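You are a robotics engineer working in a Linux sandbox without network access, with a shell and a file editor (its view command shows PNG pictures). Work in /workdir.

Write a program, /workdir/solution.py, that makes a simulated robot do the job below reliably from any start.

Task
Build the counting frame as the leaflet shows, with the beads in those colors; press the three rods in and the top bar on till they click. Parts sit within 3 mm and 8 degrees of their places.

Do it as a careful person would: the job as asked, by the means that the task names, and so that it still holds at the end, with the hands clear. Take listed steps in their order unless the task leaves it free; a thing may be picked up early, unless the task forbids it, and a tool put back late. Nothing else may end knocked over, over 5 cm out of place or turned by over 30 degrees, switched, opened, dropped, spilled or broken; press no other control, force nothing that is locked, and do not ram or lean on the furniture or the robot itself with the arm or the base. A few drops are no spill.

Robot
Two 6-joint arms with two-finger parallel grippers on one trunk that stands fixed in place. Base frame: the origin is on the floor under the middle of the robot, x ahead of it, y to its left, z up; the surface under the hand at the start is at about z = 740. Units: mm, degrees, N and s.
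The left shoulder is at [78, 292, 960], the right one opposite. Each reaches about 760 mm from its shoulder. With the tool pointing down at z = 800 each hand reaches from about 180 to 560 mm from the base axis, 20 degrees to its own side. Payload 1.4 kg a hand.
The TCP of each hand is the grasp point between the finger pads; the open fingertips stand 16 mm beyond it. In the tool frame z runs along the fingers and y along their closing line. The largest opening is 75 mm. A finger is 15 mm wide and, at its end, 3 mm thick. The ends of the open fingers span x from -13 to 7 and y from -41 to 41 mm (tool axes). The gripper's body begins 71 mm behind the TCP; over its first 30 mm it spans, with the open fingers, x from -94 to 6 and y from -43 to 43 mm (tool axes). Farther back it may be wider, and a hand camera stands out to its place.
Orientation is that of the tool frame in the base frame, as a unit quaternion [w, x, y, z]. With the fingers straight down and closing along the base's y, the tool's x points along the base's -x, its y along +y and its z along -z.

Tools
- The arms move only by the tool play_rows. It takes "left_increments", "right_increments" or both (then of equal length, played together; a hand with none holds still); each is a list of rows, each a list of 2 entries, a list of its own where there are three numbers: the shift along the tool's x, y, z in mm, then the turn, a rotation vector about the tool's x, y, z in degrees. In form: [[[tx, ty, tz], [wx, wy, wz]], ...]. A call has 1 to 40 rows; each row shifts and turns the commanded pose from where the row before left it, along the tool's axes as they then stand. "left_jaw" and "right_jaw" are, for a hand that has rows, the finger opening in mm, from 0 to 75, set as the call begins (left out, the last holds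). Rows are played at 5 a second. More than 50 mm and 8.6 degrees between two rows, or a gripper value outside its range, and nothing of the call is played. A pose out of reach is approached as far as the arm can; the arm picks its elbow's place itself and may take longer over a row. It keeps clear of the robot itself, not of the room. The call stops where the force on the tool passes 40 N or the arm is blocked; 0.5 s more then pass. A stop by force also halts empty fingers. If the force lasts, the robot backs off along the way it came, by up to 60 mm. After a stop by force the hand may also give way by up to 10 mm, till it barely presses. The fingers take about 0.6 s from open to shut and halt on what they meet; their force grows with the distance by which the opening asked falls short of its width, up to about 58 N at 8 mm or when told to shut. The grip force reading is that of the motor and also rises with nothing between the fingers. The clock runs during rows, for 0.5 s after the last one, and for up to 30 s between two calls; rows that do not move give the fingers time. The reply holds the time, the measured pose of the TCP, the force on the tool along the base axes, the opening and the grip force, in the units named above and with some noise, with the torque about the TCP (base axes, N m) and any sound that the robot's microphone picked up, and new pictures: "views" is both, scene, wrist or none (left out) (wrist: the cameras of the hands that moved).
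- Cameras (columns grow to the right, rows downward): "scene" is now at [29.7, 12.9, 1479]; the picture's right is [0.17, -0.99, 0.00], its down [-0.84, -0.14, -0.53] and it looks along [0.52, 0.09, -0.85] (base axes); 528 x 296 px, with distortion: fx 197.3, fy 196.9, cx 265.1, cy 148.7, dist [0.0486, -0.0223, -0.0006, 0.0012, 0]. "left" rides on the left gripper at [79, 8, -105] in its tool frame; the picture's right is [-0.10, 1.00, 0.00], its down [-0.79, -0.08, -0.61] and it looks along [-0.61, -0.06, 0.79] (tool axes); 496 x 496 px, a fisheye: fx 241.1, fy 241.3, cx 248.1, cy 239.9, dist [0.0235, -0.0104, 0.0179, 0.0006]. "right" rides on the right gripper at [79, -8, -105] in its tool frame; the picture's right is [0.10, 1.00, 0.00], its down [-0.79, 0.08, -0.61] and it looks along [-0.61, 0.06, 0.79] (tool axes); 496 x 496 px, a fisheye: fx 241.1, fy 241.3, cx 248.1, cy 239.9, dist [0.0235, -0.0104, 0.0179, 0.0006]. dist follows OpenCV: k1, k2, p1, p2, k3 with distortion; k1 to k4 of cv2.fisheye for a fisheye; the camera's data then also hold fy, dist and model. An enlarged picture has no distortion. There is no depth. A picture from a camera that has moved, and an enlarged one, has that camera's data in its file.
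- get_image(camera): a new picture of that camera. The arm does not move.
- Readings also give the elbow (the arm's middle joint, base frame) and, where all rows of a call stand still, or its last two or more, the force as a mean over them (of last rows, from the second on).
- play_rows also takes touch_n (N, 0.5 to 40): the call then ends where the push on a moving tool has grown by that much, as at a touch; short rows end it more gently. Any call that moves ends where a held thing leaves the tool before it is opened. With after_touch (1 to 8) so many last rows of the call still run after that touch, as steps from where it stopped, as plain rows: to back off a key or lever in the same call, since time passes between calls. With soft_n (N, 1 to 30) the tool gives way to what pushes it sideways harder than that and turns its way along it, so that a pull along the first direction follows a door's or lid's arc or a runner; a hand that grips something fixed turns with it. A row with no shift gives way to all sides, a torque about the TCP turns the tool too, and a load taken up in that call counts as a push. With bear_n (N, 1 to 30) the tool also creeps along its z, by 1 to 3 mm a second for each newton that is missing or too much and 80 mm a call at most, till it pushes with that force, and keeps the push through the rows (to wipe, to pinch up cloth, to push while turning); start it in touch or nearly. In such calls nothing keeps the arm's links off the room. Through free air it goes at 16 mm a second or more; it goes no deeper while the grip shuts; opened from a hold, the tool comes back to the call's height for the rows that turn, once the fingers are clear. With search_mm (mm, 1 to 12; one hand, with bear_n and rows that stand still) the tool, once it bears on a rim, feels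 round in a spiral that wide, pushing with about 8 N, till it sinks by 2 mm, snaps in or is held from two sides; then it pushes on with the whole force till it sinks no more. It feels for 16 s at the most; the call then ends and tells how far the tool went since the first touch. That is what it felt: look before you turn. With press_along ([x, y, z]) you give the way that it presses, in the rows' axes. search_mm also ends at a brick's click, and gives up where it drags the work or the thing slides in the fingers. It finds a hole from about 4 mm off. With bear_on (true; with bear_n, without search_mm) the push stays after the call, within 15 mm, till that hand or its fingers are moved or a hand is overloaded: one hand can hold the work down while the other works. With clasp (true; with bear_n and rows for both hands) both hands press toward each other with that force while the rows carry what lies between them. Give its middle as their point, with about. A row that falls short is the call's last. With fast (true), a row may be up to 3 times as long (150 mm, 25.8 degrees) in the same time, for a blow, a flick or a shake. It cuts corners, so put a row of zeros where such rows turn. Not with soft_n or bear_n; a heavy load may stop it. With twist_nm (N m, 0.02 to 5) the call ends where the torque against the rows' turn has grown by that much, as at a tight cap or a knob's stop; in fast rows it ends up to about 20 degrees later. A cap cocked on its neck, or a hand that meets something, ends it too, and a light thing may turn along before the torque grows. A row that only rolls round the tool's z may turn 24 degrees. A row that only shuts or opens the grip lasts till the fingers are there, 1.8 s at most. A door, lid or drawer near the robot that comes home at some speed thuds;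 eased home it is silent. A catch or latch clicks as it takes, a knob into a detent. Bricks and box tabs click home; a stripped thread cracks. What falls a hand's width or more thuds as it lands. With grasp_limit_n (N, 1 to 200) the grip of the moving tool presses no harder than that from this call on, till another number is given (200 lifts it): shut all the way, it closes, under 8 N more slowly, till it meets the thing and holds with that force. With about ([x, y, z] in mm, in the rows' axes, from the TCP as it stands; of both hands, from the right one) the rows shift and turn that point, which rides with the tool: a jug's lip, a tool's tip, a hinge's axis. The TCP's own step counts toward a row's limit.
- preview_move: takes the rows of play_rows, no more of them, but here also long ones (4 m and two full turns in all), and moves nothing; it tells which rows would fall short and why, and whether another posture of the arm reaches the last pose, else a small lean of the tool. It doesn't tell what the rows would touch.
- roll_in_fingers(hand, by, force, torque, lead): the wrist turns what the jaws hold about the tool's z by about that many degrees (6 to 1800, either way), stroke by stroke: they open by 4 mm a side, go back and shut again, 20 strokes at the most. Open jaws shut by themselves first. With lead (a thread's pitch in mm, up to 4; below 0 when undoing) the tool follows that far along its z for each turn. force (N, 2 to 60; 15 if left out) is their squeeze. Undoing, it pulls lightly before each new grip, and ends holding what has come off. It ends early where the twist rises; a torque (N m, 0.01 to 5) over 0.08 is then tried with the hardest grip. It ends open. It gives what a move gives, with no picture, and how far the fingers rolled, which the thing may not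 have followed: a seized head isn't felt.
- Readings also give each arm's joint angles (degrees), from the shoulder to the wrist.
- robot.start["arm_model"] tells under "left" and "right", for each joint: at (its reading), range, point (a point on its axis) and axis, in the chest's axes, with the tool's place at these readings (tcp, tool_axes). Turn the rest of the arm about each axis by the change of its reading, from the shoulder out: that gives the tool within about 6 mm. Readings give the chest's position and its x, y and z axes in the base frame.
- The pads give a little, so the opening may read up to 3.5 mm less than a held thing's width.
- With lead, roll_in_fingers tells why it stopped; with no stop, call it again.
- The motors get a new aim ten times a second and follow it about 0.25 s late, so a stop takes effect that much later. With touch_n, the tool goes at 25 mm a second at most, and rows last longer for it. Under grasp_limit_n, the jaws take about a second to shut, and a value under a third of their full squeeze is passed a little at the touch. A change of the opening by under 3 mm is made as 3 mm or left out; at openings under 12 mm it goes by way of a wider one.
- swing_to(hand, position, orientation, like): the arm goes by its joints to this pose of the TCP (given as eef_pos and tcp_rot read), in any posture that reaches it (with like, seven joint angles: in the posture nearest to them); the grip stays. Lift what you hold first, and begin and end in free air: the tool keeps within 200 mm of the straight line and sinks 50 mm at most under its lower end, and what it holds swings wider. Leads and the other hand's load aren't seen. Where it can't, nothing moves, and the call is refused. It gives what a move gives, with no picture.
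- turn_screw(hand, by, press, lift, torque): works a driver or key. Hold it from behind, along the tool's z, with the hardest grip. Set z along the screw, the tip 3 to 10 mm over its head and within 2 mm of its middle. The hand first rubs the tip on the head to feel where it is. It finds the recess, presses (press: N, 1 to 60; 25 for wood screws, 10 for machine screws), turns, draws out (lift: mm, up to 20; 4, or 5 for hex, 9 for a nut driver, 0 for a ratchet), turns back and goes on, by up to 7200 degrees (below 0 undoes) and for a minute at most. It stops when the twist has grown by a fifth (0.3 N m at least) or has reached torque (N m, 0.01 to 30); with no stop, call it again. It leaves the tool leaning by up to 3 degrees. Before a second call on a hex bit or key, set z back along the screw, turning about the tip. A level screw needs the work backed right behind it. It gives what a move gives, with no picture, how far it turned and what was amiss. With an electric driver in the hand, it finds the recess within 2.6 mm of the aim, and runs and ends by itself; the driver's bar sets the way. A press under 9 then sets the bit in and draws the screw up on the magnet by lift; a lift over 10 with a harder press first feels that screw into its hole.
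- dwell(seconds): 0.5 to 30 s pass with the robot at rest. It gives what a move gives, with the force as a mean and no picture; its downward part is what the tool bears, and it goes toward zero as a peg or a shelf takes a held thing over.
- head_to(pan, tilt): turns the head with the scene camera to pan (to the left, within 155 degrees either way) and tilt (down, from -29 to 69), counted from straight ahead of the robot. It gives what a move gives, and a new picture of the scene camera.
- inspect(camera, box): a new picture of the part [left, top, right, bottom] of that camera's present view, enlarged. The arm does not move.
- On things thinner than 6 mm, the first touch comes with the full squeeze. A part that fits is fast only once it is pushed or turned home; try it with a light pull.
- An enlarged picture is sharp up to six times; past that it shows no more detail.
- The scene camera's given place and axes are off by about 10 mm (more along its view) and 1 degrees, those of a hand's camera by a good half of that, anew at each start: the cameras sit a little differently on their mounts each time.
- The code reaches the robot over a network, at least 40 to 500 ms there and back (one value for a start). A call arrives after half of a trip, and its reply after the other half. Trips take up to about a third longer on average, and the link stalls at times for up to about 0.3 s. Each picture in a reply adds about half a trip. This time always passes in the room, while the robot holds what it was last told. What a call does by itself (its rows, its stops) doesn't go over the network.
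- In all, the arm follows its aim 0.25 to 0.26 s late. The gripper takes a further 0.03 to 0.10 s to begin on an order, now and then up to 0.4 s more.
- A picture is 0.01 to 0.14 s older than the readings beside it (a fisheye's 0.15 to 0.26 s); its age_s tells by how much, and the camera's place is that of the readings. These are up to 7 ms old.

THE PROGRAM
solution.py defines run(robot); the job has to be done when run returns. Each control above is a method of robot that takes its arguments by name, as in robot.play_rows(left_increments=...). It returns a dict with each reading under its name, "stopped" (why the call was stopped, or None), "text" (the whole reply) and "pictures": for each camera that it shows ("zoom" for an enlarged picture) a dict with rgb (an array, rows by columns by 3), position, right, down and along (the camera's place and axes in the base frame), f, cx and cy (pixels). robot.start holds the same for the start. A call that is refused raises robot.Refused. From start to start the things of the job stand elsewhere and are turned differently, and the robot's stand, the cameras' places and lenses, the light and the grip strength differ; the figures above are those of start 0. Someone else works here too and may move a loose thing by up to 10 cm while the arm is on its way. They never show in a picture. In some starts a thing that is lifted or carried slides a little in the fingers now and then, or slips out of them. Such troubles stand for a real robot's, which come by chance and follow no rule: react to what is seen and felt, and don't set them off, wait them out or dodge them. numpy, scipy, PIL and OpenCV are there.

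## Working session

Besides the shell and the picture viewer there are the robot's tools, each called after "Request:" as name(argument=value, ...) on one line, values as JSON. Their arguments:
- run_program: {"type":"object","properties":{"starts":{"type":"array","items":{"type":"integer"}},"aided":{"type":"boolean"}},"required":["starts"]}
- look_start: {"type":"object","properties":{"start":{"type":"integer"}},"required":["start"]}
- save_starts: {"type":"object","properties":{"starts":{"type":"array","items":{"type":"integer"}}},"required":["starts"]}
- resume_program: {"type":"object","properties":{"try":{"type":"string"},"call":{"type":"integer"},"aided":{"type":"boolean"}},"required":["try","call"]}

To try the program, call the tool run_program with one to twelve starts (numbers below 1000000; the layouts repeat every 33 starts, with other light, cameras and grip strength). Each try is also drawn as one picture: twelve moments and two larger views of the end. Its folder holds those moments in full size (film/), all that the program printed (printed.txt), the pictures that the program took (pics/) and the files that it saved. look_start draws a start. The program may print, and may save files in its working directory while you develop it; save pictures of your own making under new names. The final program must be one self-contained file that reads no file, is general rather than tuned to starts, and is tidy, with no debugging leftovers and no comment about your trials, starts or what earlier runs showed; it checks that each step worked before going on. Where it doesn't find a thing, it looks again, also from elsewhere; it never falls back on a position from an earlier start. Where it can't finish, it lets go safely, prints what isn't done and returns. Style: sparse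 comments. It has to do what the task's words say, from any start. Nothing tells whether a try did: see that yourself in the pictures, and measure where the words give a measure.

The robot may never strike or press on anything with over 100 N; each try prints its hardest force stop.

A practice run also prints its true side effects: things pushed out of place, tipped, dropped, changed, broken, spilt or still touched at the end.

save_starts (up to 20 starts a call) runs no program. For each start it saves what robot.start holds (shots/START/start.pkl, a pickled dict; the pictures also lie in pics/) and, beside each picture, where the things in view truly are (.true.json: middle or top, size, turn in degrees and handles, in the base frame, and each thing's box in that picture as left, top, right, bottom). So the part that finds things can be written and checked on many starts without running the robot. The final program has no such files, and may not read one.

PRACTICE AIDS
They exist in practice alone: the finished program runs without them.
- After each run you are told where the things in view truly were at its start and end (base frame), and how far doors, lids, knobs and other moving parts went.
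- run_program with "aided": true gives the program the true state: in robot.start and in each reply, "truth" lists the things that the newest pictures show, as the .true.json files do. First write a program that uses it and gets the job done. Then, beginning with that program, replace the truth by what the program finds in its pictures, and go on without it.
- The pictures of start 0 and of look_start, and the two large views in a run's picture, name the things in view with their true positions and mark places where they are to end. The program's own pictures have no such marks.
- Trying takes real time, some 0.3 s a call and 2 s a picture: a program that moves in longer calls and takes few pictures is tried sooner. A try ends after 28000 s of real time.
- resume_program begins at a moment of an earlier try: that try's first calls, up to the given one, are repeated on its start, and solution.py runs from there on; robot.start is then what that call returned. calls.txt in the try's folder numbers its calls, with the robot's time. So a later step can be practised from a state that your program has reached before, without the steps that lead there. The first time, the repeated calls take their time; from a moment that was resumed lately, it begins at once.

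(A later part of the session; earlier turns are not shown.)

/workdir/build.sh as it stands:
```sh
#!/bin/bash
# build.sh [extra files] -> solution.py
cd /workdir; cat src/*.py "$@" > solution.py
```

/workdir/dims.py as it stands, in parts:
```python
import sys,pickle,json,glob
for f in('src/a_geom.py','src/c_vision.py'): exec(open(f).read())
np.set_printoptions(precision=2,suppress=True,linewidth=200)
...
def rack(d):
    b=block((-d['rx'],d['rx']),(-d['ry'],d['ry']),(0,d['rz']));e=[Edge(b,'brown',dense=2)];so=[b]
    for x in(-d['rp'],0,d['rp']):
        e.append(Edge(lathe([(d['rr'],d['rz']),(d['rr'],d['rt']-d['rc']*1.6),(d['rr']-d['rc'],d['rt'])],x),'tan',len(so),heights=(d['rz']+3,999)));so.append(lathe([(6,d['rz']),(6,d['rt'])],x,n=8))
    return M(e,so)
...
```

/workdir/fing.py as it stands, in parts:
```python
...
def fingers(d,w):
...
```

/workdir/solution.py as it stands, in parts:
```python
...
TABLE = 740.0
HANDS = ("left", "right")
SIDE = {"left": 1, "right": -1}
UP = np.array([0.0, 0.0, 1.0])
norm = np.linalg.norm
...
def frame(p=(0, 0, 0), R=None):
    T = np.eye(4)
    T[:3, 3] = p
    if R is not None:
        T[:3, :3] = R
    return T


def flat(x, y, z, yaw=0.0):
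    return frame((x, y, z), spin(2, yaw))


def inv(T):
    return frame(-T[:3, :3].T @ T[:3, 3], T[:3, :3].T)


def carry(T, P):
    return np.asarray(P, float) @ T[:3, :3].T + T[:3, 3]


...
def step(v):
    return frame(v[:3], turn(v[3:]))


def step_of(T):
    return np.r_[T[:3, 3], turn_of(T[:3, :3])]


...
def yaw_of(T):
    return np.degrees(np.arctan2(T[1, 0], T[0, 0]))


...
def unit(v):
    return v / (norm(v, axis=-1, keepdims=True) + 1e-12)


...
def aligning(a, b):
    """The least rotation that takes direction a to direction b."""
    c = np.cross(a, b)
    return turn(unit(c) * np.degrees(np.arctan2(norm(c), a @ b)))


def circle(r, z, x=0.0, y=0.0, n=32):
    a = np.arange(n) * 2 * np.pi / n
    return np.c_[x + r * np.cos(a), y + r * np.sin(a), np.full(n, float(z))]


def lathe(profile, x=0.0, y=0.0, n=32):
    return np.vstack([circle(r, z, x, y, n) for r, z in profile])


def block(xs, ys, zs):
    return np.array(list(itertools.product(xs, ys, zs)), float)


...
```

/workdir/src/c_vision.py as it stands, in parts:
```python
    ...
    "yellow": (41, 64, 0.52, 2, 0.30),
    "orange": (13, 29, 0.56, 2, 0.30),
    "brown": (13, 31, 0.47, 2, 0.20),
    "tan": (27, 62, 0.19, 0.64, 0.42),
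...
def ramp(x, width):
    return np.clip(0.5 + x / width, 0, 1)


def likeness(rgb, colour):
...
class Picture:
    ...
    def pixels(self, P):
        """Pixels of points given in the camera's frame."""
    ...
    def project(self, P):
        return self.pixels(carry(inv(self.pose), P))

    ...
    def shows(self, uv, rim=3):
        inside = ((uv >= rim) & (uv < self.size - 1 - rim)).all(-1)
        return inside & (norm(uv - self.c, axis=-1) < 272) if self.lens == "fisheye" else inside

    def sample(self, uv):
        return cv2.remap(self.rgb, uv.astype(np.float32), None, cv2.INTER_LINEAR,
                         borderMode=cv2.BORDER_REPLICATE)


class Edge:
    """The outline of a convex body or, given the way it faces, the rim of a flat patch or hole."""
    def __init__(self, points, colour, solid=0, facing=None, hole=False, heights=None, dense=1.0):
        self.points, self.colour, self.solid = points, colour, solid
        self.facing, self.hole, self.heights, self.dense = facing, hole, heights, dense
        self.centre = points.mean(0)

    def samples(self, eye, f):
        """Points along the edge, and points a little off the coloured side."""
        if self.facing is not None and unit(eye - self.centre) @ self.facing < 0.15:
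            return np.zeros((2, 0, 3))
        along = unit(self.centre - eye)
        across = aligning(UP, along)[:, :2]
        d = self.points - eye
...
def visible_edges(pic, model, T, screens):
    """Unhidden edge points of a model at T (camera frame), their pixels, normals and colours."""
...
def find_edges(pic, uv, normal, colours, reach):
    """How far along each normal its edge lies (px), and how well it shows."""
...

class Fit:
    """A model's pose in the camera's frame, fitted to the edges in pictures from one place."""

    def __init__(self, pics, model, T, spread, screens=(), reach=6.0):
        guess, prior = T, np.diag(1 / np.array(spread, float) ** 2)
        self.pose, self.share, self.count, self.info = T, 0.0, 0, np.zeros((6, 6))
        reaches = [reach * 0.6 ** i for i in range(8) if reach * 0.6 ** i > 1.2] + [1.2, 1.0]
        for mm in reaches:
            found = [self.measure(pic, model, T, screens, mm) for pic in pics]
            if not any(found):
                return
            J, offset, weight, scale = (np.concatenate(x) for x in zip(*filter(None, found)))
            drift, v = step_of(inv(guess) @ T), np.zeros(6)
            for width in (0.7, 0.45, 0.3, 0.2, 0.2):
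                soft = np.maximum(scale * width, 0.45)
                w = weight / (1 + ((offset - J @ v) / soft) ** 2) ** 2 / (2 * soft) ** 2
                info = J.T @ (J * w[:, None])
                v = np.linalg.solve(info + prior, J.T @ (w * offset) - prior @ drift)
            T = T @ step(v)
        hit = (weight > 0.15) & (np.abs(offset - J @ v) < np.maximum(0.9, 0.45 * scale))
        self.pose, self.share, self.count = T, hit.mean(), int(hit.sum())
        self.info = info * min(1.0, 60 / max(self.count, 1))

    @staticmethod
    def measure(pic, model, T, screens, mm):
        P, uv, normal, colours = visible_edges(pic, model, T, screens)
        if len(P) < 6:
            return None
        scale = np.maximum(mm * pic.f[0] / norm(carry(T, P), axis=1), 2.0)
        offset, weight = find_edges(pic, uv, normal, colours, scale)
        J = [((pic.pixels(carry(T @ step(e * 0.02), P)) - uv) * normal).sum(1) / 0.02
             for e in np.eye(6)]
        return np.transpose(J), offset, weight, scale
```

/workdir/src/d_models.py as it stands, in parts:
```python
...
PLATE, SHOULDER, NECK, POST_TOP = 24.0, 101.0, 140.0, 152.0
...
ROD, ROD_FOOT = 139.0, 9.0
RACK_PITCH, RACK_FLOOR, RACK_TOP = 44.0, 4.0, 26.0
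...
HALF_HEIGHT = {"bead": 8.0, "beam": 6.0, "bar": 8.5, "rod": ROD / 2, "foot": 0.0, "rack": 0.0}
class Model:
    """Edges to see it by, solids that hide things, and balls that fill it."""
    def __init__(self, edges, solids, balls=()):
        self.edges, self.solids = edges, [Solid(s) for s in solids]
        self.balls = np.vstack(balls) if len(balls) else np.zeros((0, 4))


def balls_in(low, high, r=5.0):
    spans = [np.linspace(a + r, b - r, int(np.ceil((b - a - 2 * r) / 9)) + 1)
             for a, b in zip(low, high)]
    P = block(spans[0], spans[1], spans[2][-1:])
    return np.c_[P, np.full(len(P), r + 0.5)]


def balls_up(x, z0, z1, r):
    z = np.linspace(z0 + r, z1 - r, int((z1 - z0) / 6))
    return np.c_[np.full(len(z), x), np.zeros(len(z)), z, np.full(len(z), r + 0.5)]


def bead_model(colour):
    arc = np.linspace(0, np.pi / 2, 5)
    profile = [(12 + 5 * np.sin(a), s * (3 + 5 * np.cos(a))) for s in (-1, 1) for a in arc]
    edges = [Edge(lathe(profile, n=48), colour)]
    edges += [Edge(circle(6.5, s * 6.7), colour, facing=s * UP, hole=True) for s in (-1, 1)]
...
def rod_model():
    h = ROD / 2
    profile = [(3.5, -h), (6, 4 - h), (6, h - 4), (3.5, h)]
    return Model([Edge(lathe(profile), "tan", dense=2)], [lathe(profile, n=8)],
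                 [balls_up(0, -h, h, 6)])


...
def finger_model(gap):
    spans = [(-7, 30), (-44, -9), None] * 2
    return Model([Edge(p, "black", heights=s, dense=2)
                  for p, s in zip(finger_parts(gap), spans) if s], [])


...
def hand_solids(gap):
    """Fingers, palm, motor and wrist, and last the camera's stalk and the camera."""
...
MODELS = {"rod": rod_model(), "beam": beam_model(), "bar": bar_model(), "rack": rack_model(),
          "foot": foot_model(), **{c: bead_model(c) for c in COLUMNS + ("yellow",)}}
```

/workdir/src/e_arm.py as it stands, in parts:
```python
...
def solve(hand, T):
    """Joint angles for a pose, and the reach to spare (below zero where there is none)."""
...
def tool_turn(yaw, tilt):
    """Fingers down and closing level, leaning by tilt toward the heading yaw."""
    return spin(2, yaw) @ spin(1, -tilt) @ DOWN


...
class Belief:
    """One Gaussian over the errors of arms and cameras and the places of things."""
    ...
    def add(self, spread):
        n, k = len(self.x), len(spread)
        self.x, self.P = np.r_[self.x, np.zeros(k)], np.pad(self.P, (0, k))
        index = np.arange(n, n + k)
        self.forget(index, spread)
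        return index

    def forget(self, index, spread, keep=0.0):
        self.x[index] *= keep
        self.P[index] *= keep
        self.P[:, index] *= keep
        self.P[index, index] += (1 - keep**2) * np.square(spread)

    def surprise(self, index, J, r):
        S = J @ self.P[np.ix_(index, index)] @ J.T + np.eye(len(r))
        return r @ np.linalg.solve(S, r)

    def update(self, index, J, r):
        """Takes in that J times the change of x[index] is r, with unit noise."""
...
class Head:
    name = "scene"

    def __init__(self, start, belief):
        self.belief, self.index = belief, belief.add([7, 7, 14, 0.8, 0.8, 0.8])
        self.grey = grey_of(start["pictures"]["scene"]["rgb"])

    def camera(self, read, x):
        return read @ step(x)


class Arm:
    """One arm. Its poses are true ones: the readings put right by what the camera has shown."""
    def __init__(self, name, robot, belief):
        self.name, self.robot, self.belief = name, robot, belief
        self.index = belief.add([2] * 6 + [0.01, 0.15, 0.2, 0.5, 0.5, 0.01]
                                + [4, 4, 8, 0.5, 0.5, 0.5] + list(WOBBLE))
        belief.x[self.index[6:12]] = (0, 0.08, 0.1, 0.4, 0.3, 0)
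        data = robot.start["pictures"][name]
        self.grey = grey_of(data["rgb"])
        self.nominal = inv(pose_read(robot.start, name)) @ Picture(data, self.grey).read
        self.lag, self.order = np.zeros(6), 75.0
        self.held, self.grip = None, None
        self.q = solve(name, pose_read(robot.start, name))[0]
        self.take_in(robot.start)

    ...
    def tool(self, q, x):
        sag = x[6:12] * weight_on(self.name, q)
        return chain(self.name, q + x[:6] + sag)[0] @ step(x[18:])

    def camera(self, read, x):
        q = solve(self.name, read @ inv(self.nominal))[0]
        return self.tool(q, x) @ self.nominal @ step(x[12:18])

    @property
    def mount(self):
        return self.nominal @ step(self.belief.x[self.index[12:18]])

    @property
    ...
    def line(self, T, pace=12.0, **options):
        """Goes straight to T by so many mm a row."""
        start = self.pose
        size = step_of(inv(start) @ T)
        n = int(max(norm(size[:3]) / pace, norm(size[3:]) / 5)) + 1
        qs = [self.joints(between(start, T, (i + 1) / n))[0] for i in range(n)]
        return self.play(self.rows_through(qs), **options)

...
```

View /workdir/tmp/m.png

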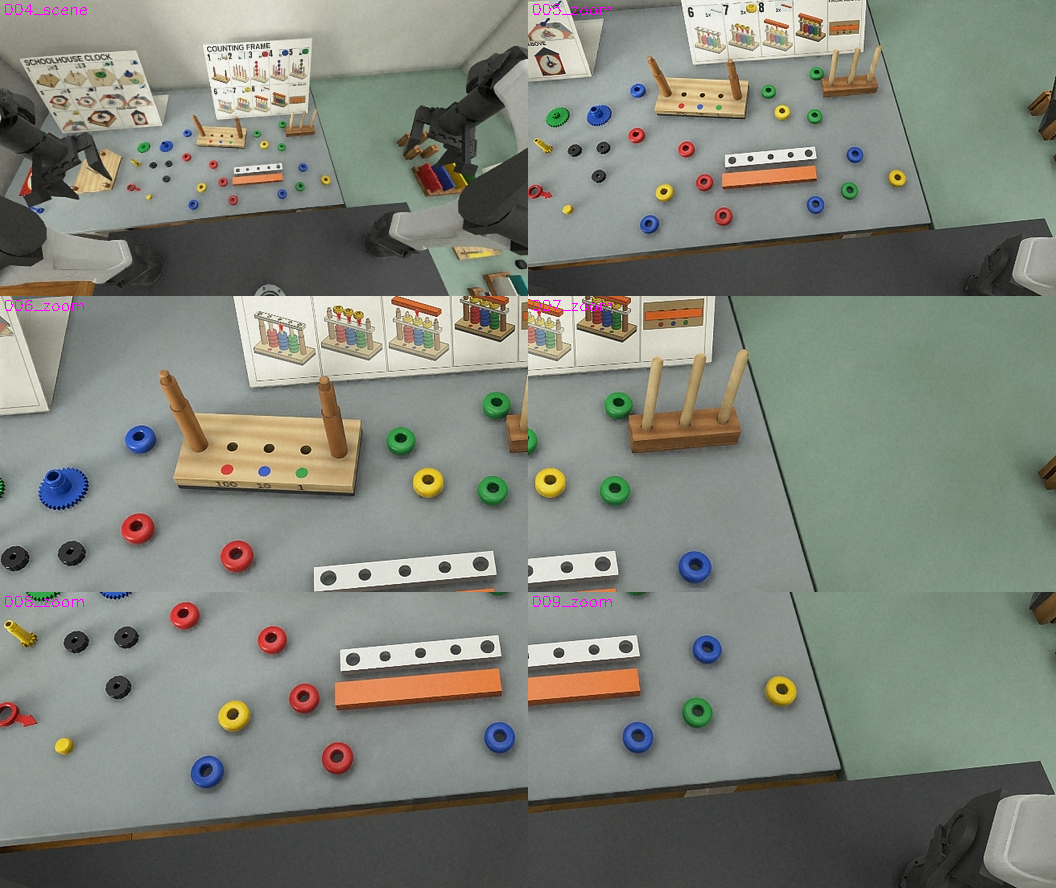

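```bash
cd /workdir && python3 - <<'E'
import re
s=open('src/c_vision.py').read()
i=s.index('class Fit:')
s=s[:i]+'''class Fit:
    """A model's pose in the camera's frame, fitted to the edges in pictures from one place.

    The seventh unknown is how far all edges seem to lie outward, in pixels.
    """

    def __init__(self, pics, model, guess, cover, screens=(), reach=6.0):
        prior = np.pad(np.linalg.inv(cover), (0, 1))
        prior[6, 6] = 1 / 0.25**2
        self.pose, self.share, self.count = guess, 0.0, 0
        T = guess
        for mm in [reach * 0.6**i for i in range(8) if reach * 0.6**i > 1.2] + [1.2, 1.0]:
            found = list(filter(None, (self.measure(pic, model, T, screens, mm) for pic in pics)))
            if not found:
                return
            J, offset, weight, scale = (np.concatenate(x) for x in zip(*found))
            drift, v = np.r_[step_of(inv(guess) @ T), 0], np.zeros(7)
            for width in (0.7, 0.45, 0.3, 0.2, 0.2):
                soft = np.maximum(scale * width, 0.45)
                w = weight / (1 + ((offset - J @ v) / soft) ** 2) ** 2 / (2 * soft) ** 2
                info = J.T @ (J * w[:, None])
                v = np.linalg.solve(info + prior, J.T @ (w * offset) - prior @ drift)
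            T = T @ step(v[:6])
        hit = (weight > 0.15) & (np.abs(offset - J @ v) < np.maximum(0.9, 0.45 * scale))
        self.pose, self.share, self.count = T, hit.mean(), int(hit.sum())
        self.info = info[:6, :6] - np.outer(info[6, :6], info[6, :6]) / (info[6, 6] + prior[6, 6])
        self.pull = (self.info + prior[:6, :6]) @ step_of(inv(guess) @ T)

    @staticmethod
    def measure(pic, model, T, screens, mm):
        P, uv, normal, colours = visible_edges(pic, model, T, screens)
        if len(P) < 6:
            return None
        scale = np.maximum(mm * pic.f[0] / norm(carry(T, P), axis=1), 2.0)
        offset, weight = find_edges(pic, uv, normal, colours, scale)
        J = [((pic.pixels(carry(T @ step(e * 0.02), P)) - uv) * normal).sum(1) / 0.02
             for e in np.eye(6)]
        return np.transpose(J + [np.ones(len(P))]), offset, weight, scale

    def finding(self, floor):
        """W and r such that W times the step from the guess is r, with unit noise."""
        value, axes = np.linalg.eigh(self.info)
        value, axes = value[value > 1e-3], axes[:, value > 1e-3]
        noise = np.diag(max(1.0, self.count / 60) / value) + axes.T @ np.diag(np.square(floor)) @ axes
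        white = np.linalg.inv(np.linalg.cholesky(noise))
        return white @ axes.T, white @ (axes.T @ self.pull / value)


class TopView:
    """Pictures from one place, laid out on a level just over the table."""

    CORNER, CELL, SHAPE, LEVEL = np.array([150.0, -660.0]), 2.0, (350, 620), TABLE + 10

    def __init__(self, pics):
        P = self.place(np.moveaxis(np.indices(self.SHAPE), 0, -1))
        P = np.dstack([P, np.full(self.SHAPE, self.LEVEL)])
        self.eye, self.rgb = pics[0].pose[:3, 3], np.zeros(P.shape, np.float32)
        for pic in pics:
            C = carry(inv(pic.pose), P)
            uv = pic.pixels(C)
            shown = pic.shows(uv, 1) & (C[..., 2] > 20)
            self.rgb[shown] = pic.sample(uv)[shown]

    def place(self, cells):
        return self.CORNER + np.asarray(cells) * self.CELL

    def peaks(self, score, least, apart, most):
        score = score.copy()
        for _ in range(most):
            i, j = np.unravel_index(score.argmax(), score.shape)
            if score[i, j] < least:
                return
            yield i, j
            cv2.circle(score, (int(j), int(i)), int(apart), -1, -1)

    def at_height(self, xy, z):
        return self.eye[:2] + (xy - self.eye[:2]) * (self.eye[2] - z) / (self.eye[2] - self.LEVEL)

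    def discs(self, colour, most=9):
        r = norm(np.indices((31, 31)) - 15, axis=0) * self.CELL
        inner, outer = (r > 7) & (r < 15), (r > 23) & (r < 28)
        kernel = inner / inner.sum() - 1.2 * outer / outer.sum()
        score = cv2.filter2D(likeness(self.rgb, colour), -1, kernel.astype(np.float32))
        return [flat(*self.at_height(self.place(cell), TABLE + 8), TABLE + 8)
                for cell in self.peaks(score, 0.35, 26 / self.CELL, most)]

    def oblongs(self, colour, length, width, top, most=4):
        """Likely places (x, y and yaw) of a box of this colour and size."""
        like = likeness(self.rgb, colour)
        if colour == "white":
            like *= ramp(self.rgb.min(2) - 1.15, 0.3)
        like = cv2.resize(like, None, fx=0.5, fy=0.5, interpolation=cv2.INTER_AREA)
        u, v = (np.indices((67, 67)) - 33) * 2 * self.CELL
        scores, yaws = [], np.arange(0, 180, 4.0)
        for a in np.radians(yaws):
            out = np.maximum(np.abs(u * np.cos(a) + v * np.sin(a)) - length / 2,
                             np.abs(v * np.cos(a) - u * np.sin(a)) - width / 2)
            inner, outer = ramp(-out, 4), ramp(6 - np.abs(out - 12), 4)
            scores.append(cv2.filter2D(like, -1, (inner / inner.sum() - outer / outer.sum())))
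        scores = np.array(scores)
        return [(*self.at_height(self.place((2 * i + 0.5, 2 * j + 0.5)), top), yaws[scores[:, i, j].argmax()])
                for i, j in self.peaks(scores.max(0), 0.25, 20 / self.CELL, most)]


'''
s=s.replace('"orange": (13, 29, 0.56, 2, 0.30)','"orange": (11, 29, 0.48, 2, 0.25)').replace('"brown": (13, 31, 0.47, 2, 0.20)','"brown": (13, 32, 0.42, 2, 0.18)')
s=s.replace('''        self.centre = points.mean(0)

    def samples''','''        self.centre = points.mean(0)

    def moved(self, T, solid):
        return Edge(carry(T, self.points), self.colour, self.solid + solid,
                    None if self.facing is None else T[:3, :3] @ self.facing, self.hole,
                    self.heights and tuple(np.add(self.heights, T[2, 3])), self.dense)

    def samples''')
open('src/c_vision.py','w').write(s)

s=open('src/d_models.py').read()
s=s.replace('''        self.balls = np.vstack(balls) if len(balls) else np.zeros((0, 4))

''','''        self.balls = np.vstack(balls) if len(balls) else np.zeros((0, 4))
        points = np.vstack([e.points for e in edges])
        self.centre = (points.min(0) + points.max(0)) / 2
        self.radius = norm(points - self.centre, axis=1).max()

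    def balls_at(self, T):
        return np.c_[carry(T, self.balls[:, :3]), self.balls[:, 3]]


def joined(parts):
    """One model of several, each given by its kind and its pose."""
    edges, solids, balls = [], [], []
    for kind, T in parts:
        edges += [e.moved(T, len(solids)) for e in MODELS[kind].edges]
        solids += [carry(T, s.points) for s in MODELS[kind].solids]
        balls.append(MODELS[kind].balls_at(T))
    return Model(edges, solids, balls)

''')
s=s.replace('Edge(lathe(profile), "tan", dense=2)','Edge(lathe(profile), "tan", dense=1.5)')
open('src/d_models.py','w').write(s)

s=open('src/e_arm.py').read()
s=s.replace('''    name = "scene"

    def __init__''','''    name, held = "scene", None

    def __init__''')
s=s.replace('''        self.held, self.grip = None, None
''','''        self.held = None
''')
s=s.replace('''        return self.tool(q, x) @ self.nominal @ step(x[12:18])

    @property
    def mount(self):
        return self.nominal @ step(self.belief.x[self.index[12:18]])
''','''        return self.tool(q, x) @ self.mount(x)

    def mount(self, x):
        return self.nominal @ step(x[12:18])
''')
open('src/e_arm.py','w').write(s)
E
cat > src/f_world.py <<'E'
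# ---------------------------------------------------------------- what is where

BEADS = {"red": 4, "blue": 4, "green": 4, "yellow": 3}
BOXES = {"foot": ("tan", 200, 90, PLATE), "rack": ("brown", 124, 44, 20),
         "beam": ("white", 190, 28, 12), "bar": ("orange", 190, 32, 15)}
FRESH = (40, 40, 0.4, 0.3, 0.3, 10)
SET_DOWN = (4, 4, 0.4, 0.3, 0.3, 3)
SCENE = block((190, 800), (-580, 460), (TABLE,))


def half_height(kind):
    return HALF_HEIGHT["bead" if kind in BEADS else kind]


def lying(kind, x, y, yaw=0.0):
    return flat(x, y, TABLE + half_height(kind), yaw)


class Thing:
    """A part with its pose in the base frame or, while held, in the tool's."""

    def __init__(self, kind, belief):
        self.kind, self.belief, self.index = kind, belief, belief.add(np.ones(6))
        self.base, self.holder, self.model = None, None, MODELS.get(kind)
        self.parts = []

    def put(self, T, spread, holder=None):
        self.base, self.holder = T, holder
        self.belief.forget(self.index, spread)

    def loosen(self, spread):
        self.belief.P[self.index, self.index] += np.square(spread)

    def bear(self, parts):
        self.parts = parts
        self.model = joined([(self.kind, np.eye(4))] + parts)

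    @property
    def own(self):
        return self.base @ step(self.belief.x[self.index])

    @property
    def pose(self):
        return self.holder.pose @ self.own if self.holder else self.own


class World:
    def __init__(self, robot):
        self.robot, self.belief = robot, Belief()
        self.head = Head(robot.start, self.belief)
        self.arms = [Arm(name, robot, self.belief) for name in HANDS]
        kinds = list(BOXES) + ["rod"] * 3 + [c for c, n in BEADS.items() for _ in range(n)]
        self.things = [Thing(kind, self.belief) for kind in kinds]
        self.foot, self.rack = self.things[:2]
        self.fingers = Thing("fingers", self.belief)
        self.rack.bear([("rod", frame((i * RACK_PITCH, 0, RACK_FLOOR + ROD / 2))) for i in (-1, 0, 1)])
        self.clutter = np.zeros((0, 4))

    def placed(self, kind=None):
        return [t for t in self.things
                if t.base is not None and not t.holder and kind in (None, t.kind)]

    def balls(self, without=()):
        return np.vstack([t.model.balls_at(t.pose) for t in self.placed() if t not in without]
                         + [self.clutter])

    # ------------------------------------------------------------ looking

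    def photo(self, eye, box=None):
        if box is None:
            data = self.robot.get_image(camera=eye.name)["pictures"][eye.name]
        else:
            data = self.robot.inspect(camera=eye.name, box=[int(v) for v in box])["pictures"]["zoom"]
        return self.placed_picture(eye, Picture(data, eye.grey))

    def placed_picture(self, eye, pic):
        pic.pose = eye.camera(pic.read, self.belief.x[eye.index])
        return pic

    def relation(self, eye, pic, thing):
        """A thing's pose in the camera's frame, and how that changes with the unknowns."""
        index, n = np.r_[eye.index, thing.index], len(eye.index)

        def seen(x):
            camera = eye.mount(x[:n]) if thing.holder else eye.camera(pic.read, x[:n])
            return inv(camera) @ thing.base @ step(x[n:])

        x = self.belief.x[index]
        T = seen(x)
        J = [step_of(inv(T) @ seen(x + 0.01 * e)) / 0.01 for e in np.eye(len(x))]
        return T, np.transpose(J), index

    def screens(self, eye, pic, thing, T):
        """The solids that may hide a thing that lies at T in the camera's frame."""
        camera = self.placed_picture(eye, pic).pose
        groups = [(t.model.solids, inv(t.pose) @ camera, 0.8) for t in self.things
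                  if t.base is not None and t is not thing]
        if eye is not self.head and thing is not self.fingers:
            groups.append((hand_solids(eye.gap)[:7], eye.mount(self.belief.x[eye.index]), 0.8))
        aim, near = carry(T, thing.model.centre), []
        wide = np.arcsin(min(1.0, (thing.model.radius + 10) / norm(aim)))
        for solids, to_solid, margin in groups:
            for solid in solids:
                c = carry(inv(to_solid), solid.centre)
                apart = np.arccos(np.clip(unit(c) @ unit(aim), -1, 1))
                if (apart < wide + np.arcsin(min(1.0, solid.radius / norm(c)))
                        and norm(c) - solid.radius < norm(aim) + thing.model.radius):
                    near.append((solid, to_solid, margin))
        return near

    def sight(self, eye, pics, thing, least=0.5, gate=40.0):
        """Fits a thing where it is believed to be and, if it is there, learns from that."""
        T, J, index = self.relation(eye, pics[0], thing)
        S = J @ self.belief.P[np.ix_(index, index)] @ J.T
        doubt = np.sqrt(np.diag(S))
        lever = 0 if thing.kind in BEADS else np.radians(norm(doubt[3:])) * thing.model.radius / 2
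        reach = np.clip(2.5 * np.hypot(doubt[:3].max(), lever), 4, 14)
        cover = 4 * S + np.diag([0.5, 0.5, 0.5, 0.1, 0.1, 0.1])
        fit = Fit(pics, thing.model, T, cover, self.screens(eye, pics[0], thing, T), reach)
        if fit.share < least or fit.count < 12:
            return None
        W, r = fit.finding([0.2 + norm(T[:3, 3]) / 1000] * 3 + [1.0 if thing.kind in BEADS else 0.2] * 3)
        if self.belief.surprise(index, W @ J, r) > gate:
            return None
        self.belief.update(index, W @ J, r)
        return fit

    def sight_fingers(self, arm, pics):
        self.fingers.model = finger_model(arm.gap)
        self.fingers.put(np.eye(4), (0.3, 0.3, 0.3, 0.1, 0.1, 0.1), arm)
        return self.sight(arm, pics, self.fingers, 0.4)

    def in_view(self, pic, within=330):
        """The things that a picture shows, nearest first."""
        centres = [(carry(inv(pic.pose) @ t.pose, t.model.centre), t) for t in self.placed()]
        return [t for c, t in sorted(centres, key=lambda pair: norm(pair[0]))
                if 0 < c[2] and norm(c) < within and pic.shows(pic.pixels(c), 30)]

    def get_bearings(self, arm, pic):
        """Puts a rough idea of the camera's place right by the pattern of the beads."""
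        view, pairs = TopView([self.placed_picture(arm, pic)]), []
        beads = [t for t in self.in_view(pic, 480) if t.kind in BEADS]
        spots = {c: view.discs(c) for c in BEADS}
        index = np.concatenate([arm.index] + [t.index for t in beads])
        for k, bead in enumerate(beads):
            T, J, _ = self.relation(arm, pic, bead)
            across = aligning(UP, unit(T[:3, 3]))[:, :2].T
            H = np.zeros((2, len(index)))
            H[:, :24], H[:, 24 + 6 * k:30 + 6 * k] = np.split(across @ T[:3, :3] @ J[:3] / 3, [24], 1)
            for spot in spots[bead.kind]:
                ray = unit(carry(inv(pic.pose), spot[:3, 3]))
                pairs.append((k, H, across @ ray * norm(T[:3, 3]) / 3))
        if not pairs:
            return 0
        owner, H, r = (np.array(x) for x in zip(*pairs))
        P, best = self.belief.P[np.ix_(index, index)], (0, [])
        for first in range(len(pairs)):
            x, C, taken, score, i = np.zeros(len(index)), P, [], 0.0, first
            while True:
                S = H @ C @ H.transpose(0, 2, 1) + np.eye(2)
                miss = r - H @ x
                far = np.sum(miss * np.linalg.solve(S, miss[..., None])[..., 0], 1)
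                far[np.isin(owner, owner[taken])] = np.inf
                i = far.argmin() if taken else i
                if far[i] > 12:
                    break
                K = C @ H[i].T @ np.linalg.inv(S[i])
                x, C = x + K @ miss[i], C - K @ H[i] @ C
                taken, score = taken + [i], score + 12 - far[i]
            best = max(best, (score, taken))
        if len(best[1]) >= 3:
            self.belief.update(index, np.vstack(H[best[1]]), np.concatenate(r[best[1]]))
        return len(best[1])

    # ------------------------------------------------------------ finding

    def try_at(self, eye, pics, thing, T):
        guess = inv(self.placed_picture(eye, pics[0]).pose) @ T
        cover = np.diag(np.square([8, 8, 8, 2, 2, 4]))
        return Fit(pics, thing.model, guess, cover, self.screens(eye, pics[0], thing, guess), 9)

    def adopt(self, eye, pics, thing, fit):
        seen = self.placed_picture(eye, pics[0]).pose @ fit.pose
        ray = seen[:3, 3] - pics[0].pose[:3, 3]
        level = lying(thing.kind, 0, 0)[2, 3]
        x, y, _ = seen[:3, 3] + ray * (level - seen[2, 3]) / ray[2]
        thing.put(lying(thing.kind, x, y, yaw_of(seen)), FRESH)
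        T, J, index = self.relation(eye, pics[0], thing)
        fit = Fit(pics, thing.model, fit.pose, np.diag(np.square([4, 4, 4, 2, 2, 2])),
                  self.screens(eye, pics[0], thing, fit.pose), 2)
        if fit.count:
            W, r = fit.finding([0.2 + norm(T[:3, 3]) / 1000] * 3 + [1.0] * 3)
            return fit, W, r, J, index, T

    def find(self, eye, pics, things):
        """Looks for these things, which have no known place, anywhere on the table."""
        view = TopView([self.placed_picture(eye, pic) for pic in pics])
        for kind in list(BOXES) + list(BEADS):
            wanted = [t for t in things if t.kind == kind]
            if not wanted:
                continue
            if kind in BOXES:
                places = [lying(kind, x, y, yaw + half)
                          for x, y, yaw in view.oblongs(*BOXES[kind][:3], TABLE + BOXES[kind][3])
                          for half in ((0, 180) if kind in ("foot", "rack") else (0,))]
            else:
                places = view.discs(kind)
            fits = [(self.try_at(eye, pics, wanted[0], T), T) for T in places]
            fits.sort(key=lambda pair: -pair[0].share * pair[0].count**0.3)
            self.log = getattr(self, "log", []) + [(kind, [(round(f.share, 2), f.count, T[:2, 3].round().tolist()) for f, T in fits])]
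            for fit, T in fits:
                taken = any(norm((t.pose - T)[:2, 3]) < 25 for t in self.placed(kind))
                if wanted and fit.share > 0.5 and fit.count >= 14 and not taken:
                    wanted[0].put(T, FRESH)
                    if self.sight(eye, pics, wanted[0], 0.45):
                        wanted.pop(0)
                    else:
                        wanted[0].base = None

    def scene_pictures(self):
        whole = self.photo(self.head)
        uv = whole.project(SCENE)
        low, high = np.maximum(uv.min(0), 0), np.minimum(uv.max(0), whole.size)
        size = (high - low) / (3, 2)
        corners = [low + size * (i, j) for i in range(3) for j in range(2)]
        return whole, [self.photo(self.head, np.r_[np.maximum(c - 3, 0), np.minimum(c + size + 3, whole.size)])
                       for c in corners]

    def map_clutter(self, whole):
        """Fills with balls all that the scene camera can't tell from standing on the table."""
        hsv = cv2.cvtColor(self.placed_picture(self.head, whole).rgb, cv2.COLOR_RGB2HSV)
        grid = block(np.arange(150, 900, 8), np.arange(-620, 621, 8), (TABLE,)).reshape(94, -1, 3)

        def at(image, z):
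            uv = whole.project(grid + UP * z).astype(np.float32)
            return cv2.remap(image.astype(np.float32), uv, None, cv2.INTER_NEAREST)

        s, v = hsv[..., 1], hsv[..., 2] / np.median(at(hsv[..., 2], 0)[25:60, 45:110])
        odd = ((s > 0.36) | (v < 0.4) | (v > 1.25)).astype(np.uint8)
        for thing in self.placed():
            for solid in thing.model.solids:
                outline = cv2.convexHull(whole.project(carry(thing.pose, solid.points)).round().astype(np.int32))
                cv2.fillConvexPoly(odd, outline, 0)
                cv2.polylines(odd, [outline], True, 0, 4)
        bare = at((s < 0.33) & (v > 0.72) & (v < 1.25), 0) > 0
        odd = cv2.morphologyEx(odd, cv2.MORPH_CLOSE, np.ones((5, 5), np.uint8))
        odd = cv2.morphologyEx(odd, cv2.MORPH_OPEN, np.ones((2, 2), np.uint8))
        filled, balls = np.cumsum(bare, 0) >= 4, []
        for z in np.arange(4, 330, 12):
            filled &= at(odd, z) > 0
            inside = cv2.erode(filled.astype(np.uint8), np.ones((3, 3), np.uint8)) > 0
            balls.append(grid[filled & ~(inside & (at(odd, z + 12) > 0))] + UP * z)
        P = np.vstack(balls)
        self.clutter = np.c_[P, np.full(len(P), 6.0)]
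E
python3 - <<'E'
s=open('/workdir/src/f_world.py').read()
i=s.index('    def adopt(');j=s.index('    def find(')
open('/workdir/src/f_world.py','w').write(s[:i]+s[j:])
E
cat > e5.py <<'E'

def run(robot):
    w=World(robot)
    for a in w.arms: a.line(frame((210,470*SIDE[a.name],1000),tool_turn(20*SIDE[a.name],0)),30)
    robot.head_to(pan=-6,tilt=60)
    whole,pics=w.scene_pictures()
    w.find(w.head,pics,[t for t in w.things if t.kind!='rod'])
    print([t.kind for t in w.things if t.base is None and t.kind!='rod'])
E
./build.sh e5.py && python3 -c "exec(open('solution.py').read())"
```

```text
(no output)
```

Request:
run_program(starts=[0,1,4,8,9,17])

```text
start 0: the program ran to its end; ended at 9 s after 10 calls; force stops 0; side effects: none; picture: runs/008_start0/film.png
truly, at the start (base frame, mm): counting frame foot middle [554.0, -1.0, 816.0], turned -83.0 degrees; red bead middle [458.0, 247.0, 748.0], turned 142.0 degrees; red bead middle [476.0, 163.0, 748.0], turned 104.0 degrees; red bead middle [467.0, -234.0, 748.0], turned -144.0 degrees; red bead middle [539.0, 263.0, 748.0], turned -167.0 degrees; blue bead middle [348.0, 266.0, 748.0], turned 99.0 degrees; blue bead middle [368.0, -242.0, 748.0], turned 130.0 degrees; blue bead middle [395.0, 330.0, 748.0], turned 119.0 degrees; blue bead middle [355.0, 166.0, 748.0], turned 140.0 degrees; green bead middle [324.0, 17.0, 748.0], turned 152.0 degrees; green bead middle [415.0, -164.0, 748.0], turned 47.0 degrees; green bead middle [525.0, -238.0, 748.0], turned -179.0 degrees; green bead middle [340.0, -177.0, 748.0], turned 151.0 degrees; yellow bead middle [675.0, -56.0, 748.0], turned -36.0 degrees; yellow bead middle [338.0, 88.0, 748.0], turned -169.0 degrees; yellow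 bead middle [671.0, 173.0, 748.0], turned 24.0 degrees
truly, at the end (base frame, mm): counting frame foot middle [554.0, -1.0, 816.0], turned -83.0 degrees; red bead middle [458.0, 247.0, 748.0], turned 142.0 degrees; red bead middle [476.0, 163.0, 748.0], turned 104.0 degrees; red bead middle [467.0, -234.0, 748.0], turned -144.0 degrees; red bead middle [539.0, 263.0, 748.0], turned -167.0 degrees; blue bead middle [348.0, 266.0, 748.0], turned 99.0 degrees; blue bead middle [368.0, -242.0, 748.0], turned 130.0 degrees; blue bead middle [395.0, 330.0, 748.0], turned 119.0 degrees; blue bead middle [355.0, 166.0, 748.0], turned 140.0 degrees; green bead middle [324.0, 17.0, 748.0], turned 152.0 degrees; green bead middle [415.0, -164.0, 748.0], turned 47.0 degrees; green bead middle [525.0, -238.0, 748.0], turned -179.0 degrees; green bead middle [340.0, -177.0, 748.0], turned 151.0 degrees; yellow bead middle [675.0, -56.0, 748.0], turned -36.0 degrees; yellow bead middle [338.0, 88.0, 748.0], turned -169.0 degrees; yellow bead middle [671.0, 173.0, 748.0], turned 24.0 degrees
[]

start 1: the program ran to its end; ended at 8 s after 10 calls; force stops 0; side effects: none; picture: runs/008_start1/film.png
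truly, at the start (base frame, mm): counting frame foot middle [549.0, -64.0, 816.0], turned -91.0 degrees; red bead middle [313.0, 295.0, 748.0], turned -95.0 degrees; red bead middle [272.0, 139.0, 748.0], turned -107.0 degrees; red bead middle [642.0, -130.0, 748.0], turned 20.0 degrees; red bead middle [616.0, 120.0, 748.0], turned 151.0 degrees; blue bead middle [322.0, 201.0, 748.0], turned -139.0 degrees; blue bead middle [534.0, -345.0, 748.0], turned 87.0 degrees; blue bead middle [474.0, 87.0, 748.0], turned -59.0 degrees; blue bead middle [288.0, 37.0, 748.0], turned 82.0 degrees; green bead middle [454.0, -245.0, 748.0], turned -11.0 degrees; green bead middle [287.0, -279.0, 748.0], turned 75.0 degrees; green bead middle [282.0, -47.0, 748.0], turned -147.0 degrees; yellow bead middle [636.0, -10.0, 748.0], turned 38.0 degrees; yellow bead middle [546.0, 129.0, 748.0], turned -54.0 degrees; yellow bead middle [391.0, 101.0, 748.0], turned 129.0 degrees; middle beam middle [448.0, -87.0, 746.0], turned -87.0 degrees
truly, at the end (base frame, mm): counting frame foot middle [549.0, -64.0, 816.0], turned -91.0 degrees; red bead middle [313.0, 295.0, 748.0], turned -95.0 degrees; red bead middle [272.0, 139.0, 748.0], turned -107.0 degrees; red bead middle [642.0, -130.0, 748.0], turned 20.0 degrees; red bead middle [616.0, 120.0, 748.0], turned 151.0 degrees; blue bead middle [322.0, 201.0, 748.0], turned -139.0 degrees; blue bead middle [534.0, -345.0, 748.0], turned 87.0 degrees; blue bead middle [474.0, 87.0, 748.0], turned -59.0 degrees; blue bead middle [288.0, 37.0, 748.0], turned 82.0 degrees; green bead middle [454.0, -245.0, 748.0], turned -11.0 degrees; green bead middle [287.0, -279.0, 748.0], turned 75.0 degrees; green bead middle [692.0, -344.0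, 748.0], turned 81.0 degrees; green bead middle [282.0, -47.0, 748.0], turned -147.0 degrees; yellow bead middle [636.0, -10.0, 748.0], turned 38.0 degrees; yellow bead middle [546.0, 129.0, 748.0], turned -54.0 degrees; yellow bead middle [391.0, 101.0, 748.0], turned 129.0 degrees
['blue']

start 4: the program ran to its end; ended at 9 s after 10 calls; force stops 0; side effects: none; picture: runs/008_start4/film.png
truly, at the start (base frame, mm): counting frame foot middle [551.0, -205.0, 816.0], turned -94.0 degrees; red bead middle [631.0, 33.0, 748.0], turned 135.0 degrees; red bead middle [330.0, -69.0, 748.0], turned 103.0 degrees; red bead middle [361.0, -416.0, 748.0], turned 10.0 degrees; red bead middle [686.0, -250.0, 748.0], turned 94.0 degrees; blue bead middle [631.0, -57.0, 748.0], turned 164.0 degrees; blue bead middle [429.0, -387.0, 748.0], turned 143.0 degrees; blue bead middle [690.0, -140.0, 748.0], turned 129.0 degrees; blue bead middle [436.0, -8.0, 748.0], turned 177.0 degrees; green bead middle [342.0, -241.0, 748.0], turned -145.0 degrees; green bead middle [492.0, -390.0, 748.0], turned -67.0 degrees; green bead middle [487.0, -483.0, 748.0], turned -40.0 degrees; green bead middle [342.0, -311.0, 748.0], turned 92.0 degrees; yellow bead middle [693.0, -317.0, 748.0], turned 153.0 degrees; yellow bead middle [461.0, 65.0, 748.0], turned 1.0 degrees; yellow bead middle [335.0, -132.0, 748.0], turned -77.0 degrees
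truly, at the end (base frame, mm): counting frame foot middle [551.0, -205.0, 816.0], turned -94.0 degrees; red bead middle [631.0, 33.0, 748.0], turned 135.0 degrees; red bead middle [330.0, -69.0, 748.0], turned 103.0 degrees; red bead middle [361.0, -416.0, 748.0], turned 10.0 degrees; red bead middle [686.0, -250.0, 748.0], turned 94.0 degrees; blue bead middle [631.0, -57.0, 748.0], turned 164.0 degrees; blue bead middle [429.0, -387.0, 748.0], turned 143.0 degrees; blue bead middle [690.0, -140.0, 748.0], turned 129.0 degrees; blue bead middle [436.0, -8.0, 748.0], turned 177.0 degrees; green bead middle [342.0, -241.0, 748.0], turned -145.0 degrees; green bead middle [492.0, -390.0, 748.0], turned -67.0 degrees; green bead middle [487.0, -483.0, 748.0], turned -40.0 degrees; green bead middle [342.0, -311.0, 748.0], turned 92.0 degrees; yellow bead middle [693.0, -317.0, 748.0], turned 153.0 degrees; yellow bead middle [461.0, 65.0, 748.0], turned 1.0 degrees; yellow bead middle [335.0, -132.0, 748.0], turned -77.0 degrees
['beam', 'red', 'red', 'red', 'blue', 'blue', 'blue', 'blue', 'green', 'green', 'yellow', 'yellow', 'yellow']

start 8: the program ran to its end; ended at 9 s after 10 calls; force stops 0; side effects: none; picture: runs/008_start8/film.png
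truly, at the start (base frame, mm): counting frame foot middle [570.0, -100.0, 816.0], turned -90.0 degrees; red bead middle [650.0, 147.0, 748.0], turned 50.0 degrees; red bead middle [429.0, 99.0, 748.0], turned 101.0 degrees; red bead middle [534.0, -320.0, 748.0], turned -49.0 degrees; red bead middle [492.0, 176.0, 748.0], turned -67.0 degrees; blue bead middle [554.0, 142.0, 748.0], turned -139.0 degrees; blue bead middle [341.0, -164.0, 748.0], turned -80.0 degrees; blue bead middle [350.0, 141.0, 748.0], turned 67.0 degrees; blue bead middle [540.0, 38.0, 748.0], turned 179.0 degrees; green bead middle [552.0, -383.0, 748.0], turned -91.0 degrees; green bead middle [745.0, -302.0, 748.0], turned -19.0 degrees; green bead middle [470.0, -310.0, 748.0], turned -56.0 degrees; green bead middle [555.0, -245.0, 748.0], turned 110.0 degrees; yellow bead middle [339.0, -35.0, 748.0], turned -61.0 degrees; yellow bead middle [656.0, -44.0, 748.0], turned -41.0 degrees; yellow bead middle [609.0, 79.0, 748.0], turned 110.0 degrees
truly, at the end (base frame, mm): counting frame foot middle [570.0, -100.0, 816.0], turned -90.0 degrees; red bead middle [650.0, 147.0, 748.0], turned 50.0 degrees; red bead middle [429.0, 99.0, 748.0], turned 101.0 degrees; red bead middle [534.0, -320.0, 748.0], turned -49.0 degrees; red bead middle [492.0, 176.0, 748.0], turned -67.0 degrees; blue bead middle [554.0, 142.0, 748.0], turned -139.0 degrees; blue bead middle [341.0, -164.0, 748.0], turned -80.0 degrees; blue bead middle [350.0, 141.0, 748.0], turned 67.0 degrees; blue bead middle [540.0, 38.0, 748.0], turned 179.0 degrees; green bead middle [552.0, -383.0, 748.0], turned -91.0 degrees; green bead middle [745.0, -302.0, 748.0], turned -19.0 degrees; green bead middle [470.0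, -310.0, 748.0], turned -56.0 degrees; green bead middle [555.0, -245.0, 748.0], turned 110.0 degrees; yellow bead middle [339.0, -35.0, 748.0], turned -61.0 degrees; yellow bead middle [656.0, -44.0, 748.0], turned -41.0 degrees; yellow bead middle [609.0, 79.0, 748.0], turned 110.0 degrees
['red', 'green', 'green', 'green']

start 9: the program ran to its end; ended at 6 s after 10 calls; force stops 0; side effects: none; picture: runs/008_start9/film.png
truly, at the start (base frame, mm): counting frame foot middle [554.0, -106.0, 816.0], turned 113.0 degrees; red bead middle [617.0, 165.0, 748.0], turned 39.0 degrees; red bead middle [547.0, 165.0, 748.0], turned -53.0 degrees; red bead middle [321.0, -345.0, 748.0], turned -163.0 degrees; red bead middle [373.0, 93.0, 748.0], turned -131.0 degrees; blue bead middle [435.0, 31.0, 748.0], turned 79.0 degrees; blue bead middle [335.0, -280.0, 748.0], turned -6.0 degrees; blue bead middle [377.0, 193.0, 748.0], turned -129.0 degrees; blue bead middle [527.0, 67.0, 748.0], turned 31.0 degrees; green bead middle [469.0, -259.0, 748.0], turned -174.0 degrees; green bead middle [278.0, -34.0, 748.0], turned -116.0 degrees; green bead middle [460.0, -355.0, 748.0], turned 116.0 degrees; green bead middle [466.0, 175.0, 748.0], turned 174.0 degrees; yellow bead middle [639.0, -285.0, 748.0], turned -154.0 degrees; yellow bead middle [306.0, 30.0, 748.0], turned -135.0 degrees; yellow bead middle [297.0, 181.0, 748.0], turned 139.0 degrees
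truly, at the end (base frame, mm): counting frame foot middle [554.0, -106.0, 816.0], turned 113.0 degrees; red bead middle [617.0, 165.0, 748.0], turned 39.0 degrees; red bead middle [547.0, 165.0, 748.0], turned -53.0 degrees; red bead middle [321.0, -345.0, 748.0], turned -163.0 degrees; red bead middle [373.0, 93.0, 748.0], turned -131.0 degrees; blue bead middle [435.0, 31.0, 748.0], turned 79.0 degrees; blue bead middle [335.0, -280.0, 748.0], turned -6.0 degrees; blue bead middle [377.0, 193.0, 748.0], turned -129.0 degrees; blue bead middle [527.0, 67.0, 748.0], turned 31.0 degrees; green bead middle [469.0, -259.0, 748.0], turned -174.0 degrees; green bead middle [278.0, -34.0, 748.0], turned -116.0 degrees; green bead middle [460.0, -355.0, 748.0], turned 116.0 degrees; green bead middle [466.0, 175.0, 748.0], turned 174.0 degrees; yellow bead middle [639.0, -285.0, 748.0], turned -154.0 degrees; yellow bead middle [306.0, 30.0, 748.0], turned -135.0 degrees; yellow bead middle [297.0, 181.0, 748.0], turned 139.0 degrees
['red', 'red', 'red', 'red', 'blue', 'blue', 'blue', 'blue', 'green', 'green', 'green', 'green', 'yellow', 'yellow', 'yellow']

start 17: the program ran to its end; ended at 10 s after 10 calls; force stops 0; side effects: none; picture: runs/008_start17/film.png
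truly, at the start (base frame, mm): counting frame foot middle [550.0, -50.0, 816.0], turned 91.0 degrees; red bead middle [407.0, 150.0, 748.0], turned -138.0 degrees; red bead middle [636.0, 223.0, 748.0], turned 174.0 degrees; red bead middle [468.0, -291.0, 748.0], turned -97.0 degrees; red bead middle [376.0, -227.0, 748.0], turned -154.0 degrees; blue bead middle [540.0, 144.0, 748.0], turned -171.0 degrees; blue bead middle [448.0, -220.0, 748.0], turned -19.0 degrees; blue bead middle [474.0, 117.0, 748.0], turned 136.0 degrees; blue bead middle [411.0, 78.0, 748.0], turned -108.0 degrees; green bead middle [551.0, -272.0, 748.0], turned -46.0 degrees; green bead middle [693.0, -278.0, 748.0], turned -54.0 degrees; green bead middle [680.0, -173.0, 748.0], turned 131.0 degrees; green bead middle [555.0, 234.0, 748.0], turned -118.0 degrees; yellow bead middle [658.0, -22.0, 748.0], turned -48.0 degrees; yellow bead middle [343.0, 142.0, 748.0], turned -43.0 degrees; yellow bead middle [665.0, 121.0, 748.0], turned 58.0 degrees
truly, at the end (base frame, mm): counting frame foot middle [550.0, -50.0, 816.0], turned 91.0 degrees; red bead middle [407.0, 150.0, 748.0], turned -138.0 degrees; red bead middle [636.0, 223.0, 748.0], turned 174.0 degrees; red bead middle [468.0, -291.0, 748.0], turned -97.0 degrees; red bead middle [376.0, -227.0, 748.0], turned -154.0 degrees; blue bead middle [540.0, 144.0, 748.0], turned -171.0 degrees; blue bead middle [448.0, -220.0, 748.0], turned -19.0 degrees; blue bead middle [474.0, 117.0, 748.0], turned 136.0 degrees; blue bead middle [411.0, 78.0, 748.0], turned -108.0 degrees; green bead middle [551.0, -272.0, 748.0], turned -46.0 degrees; green bead middle [693.0, -278.0, 748.0], turned -54.0 degrees; green bead middle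 [680.0, -173.0, 748.0], turned 131.0 degrees; green bead middle [555.0, 234.0, 748.0], turned -118.0 degrees; yellow bead middle [658.0, -22.0, 748.0], turned -48.0 degrees; yellow bead middle [343.0, 142.0, 748.0], turned -43.0 degrees; yellow bead middle [665.0, 121.0, 748.0], turned 58.0 degrees
[]
```

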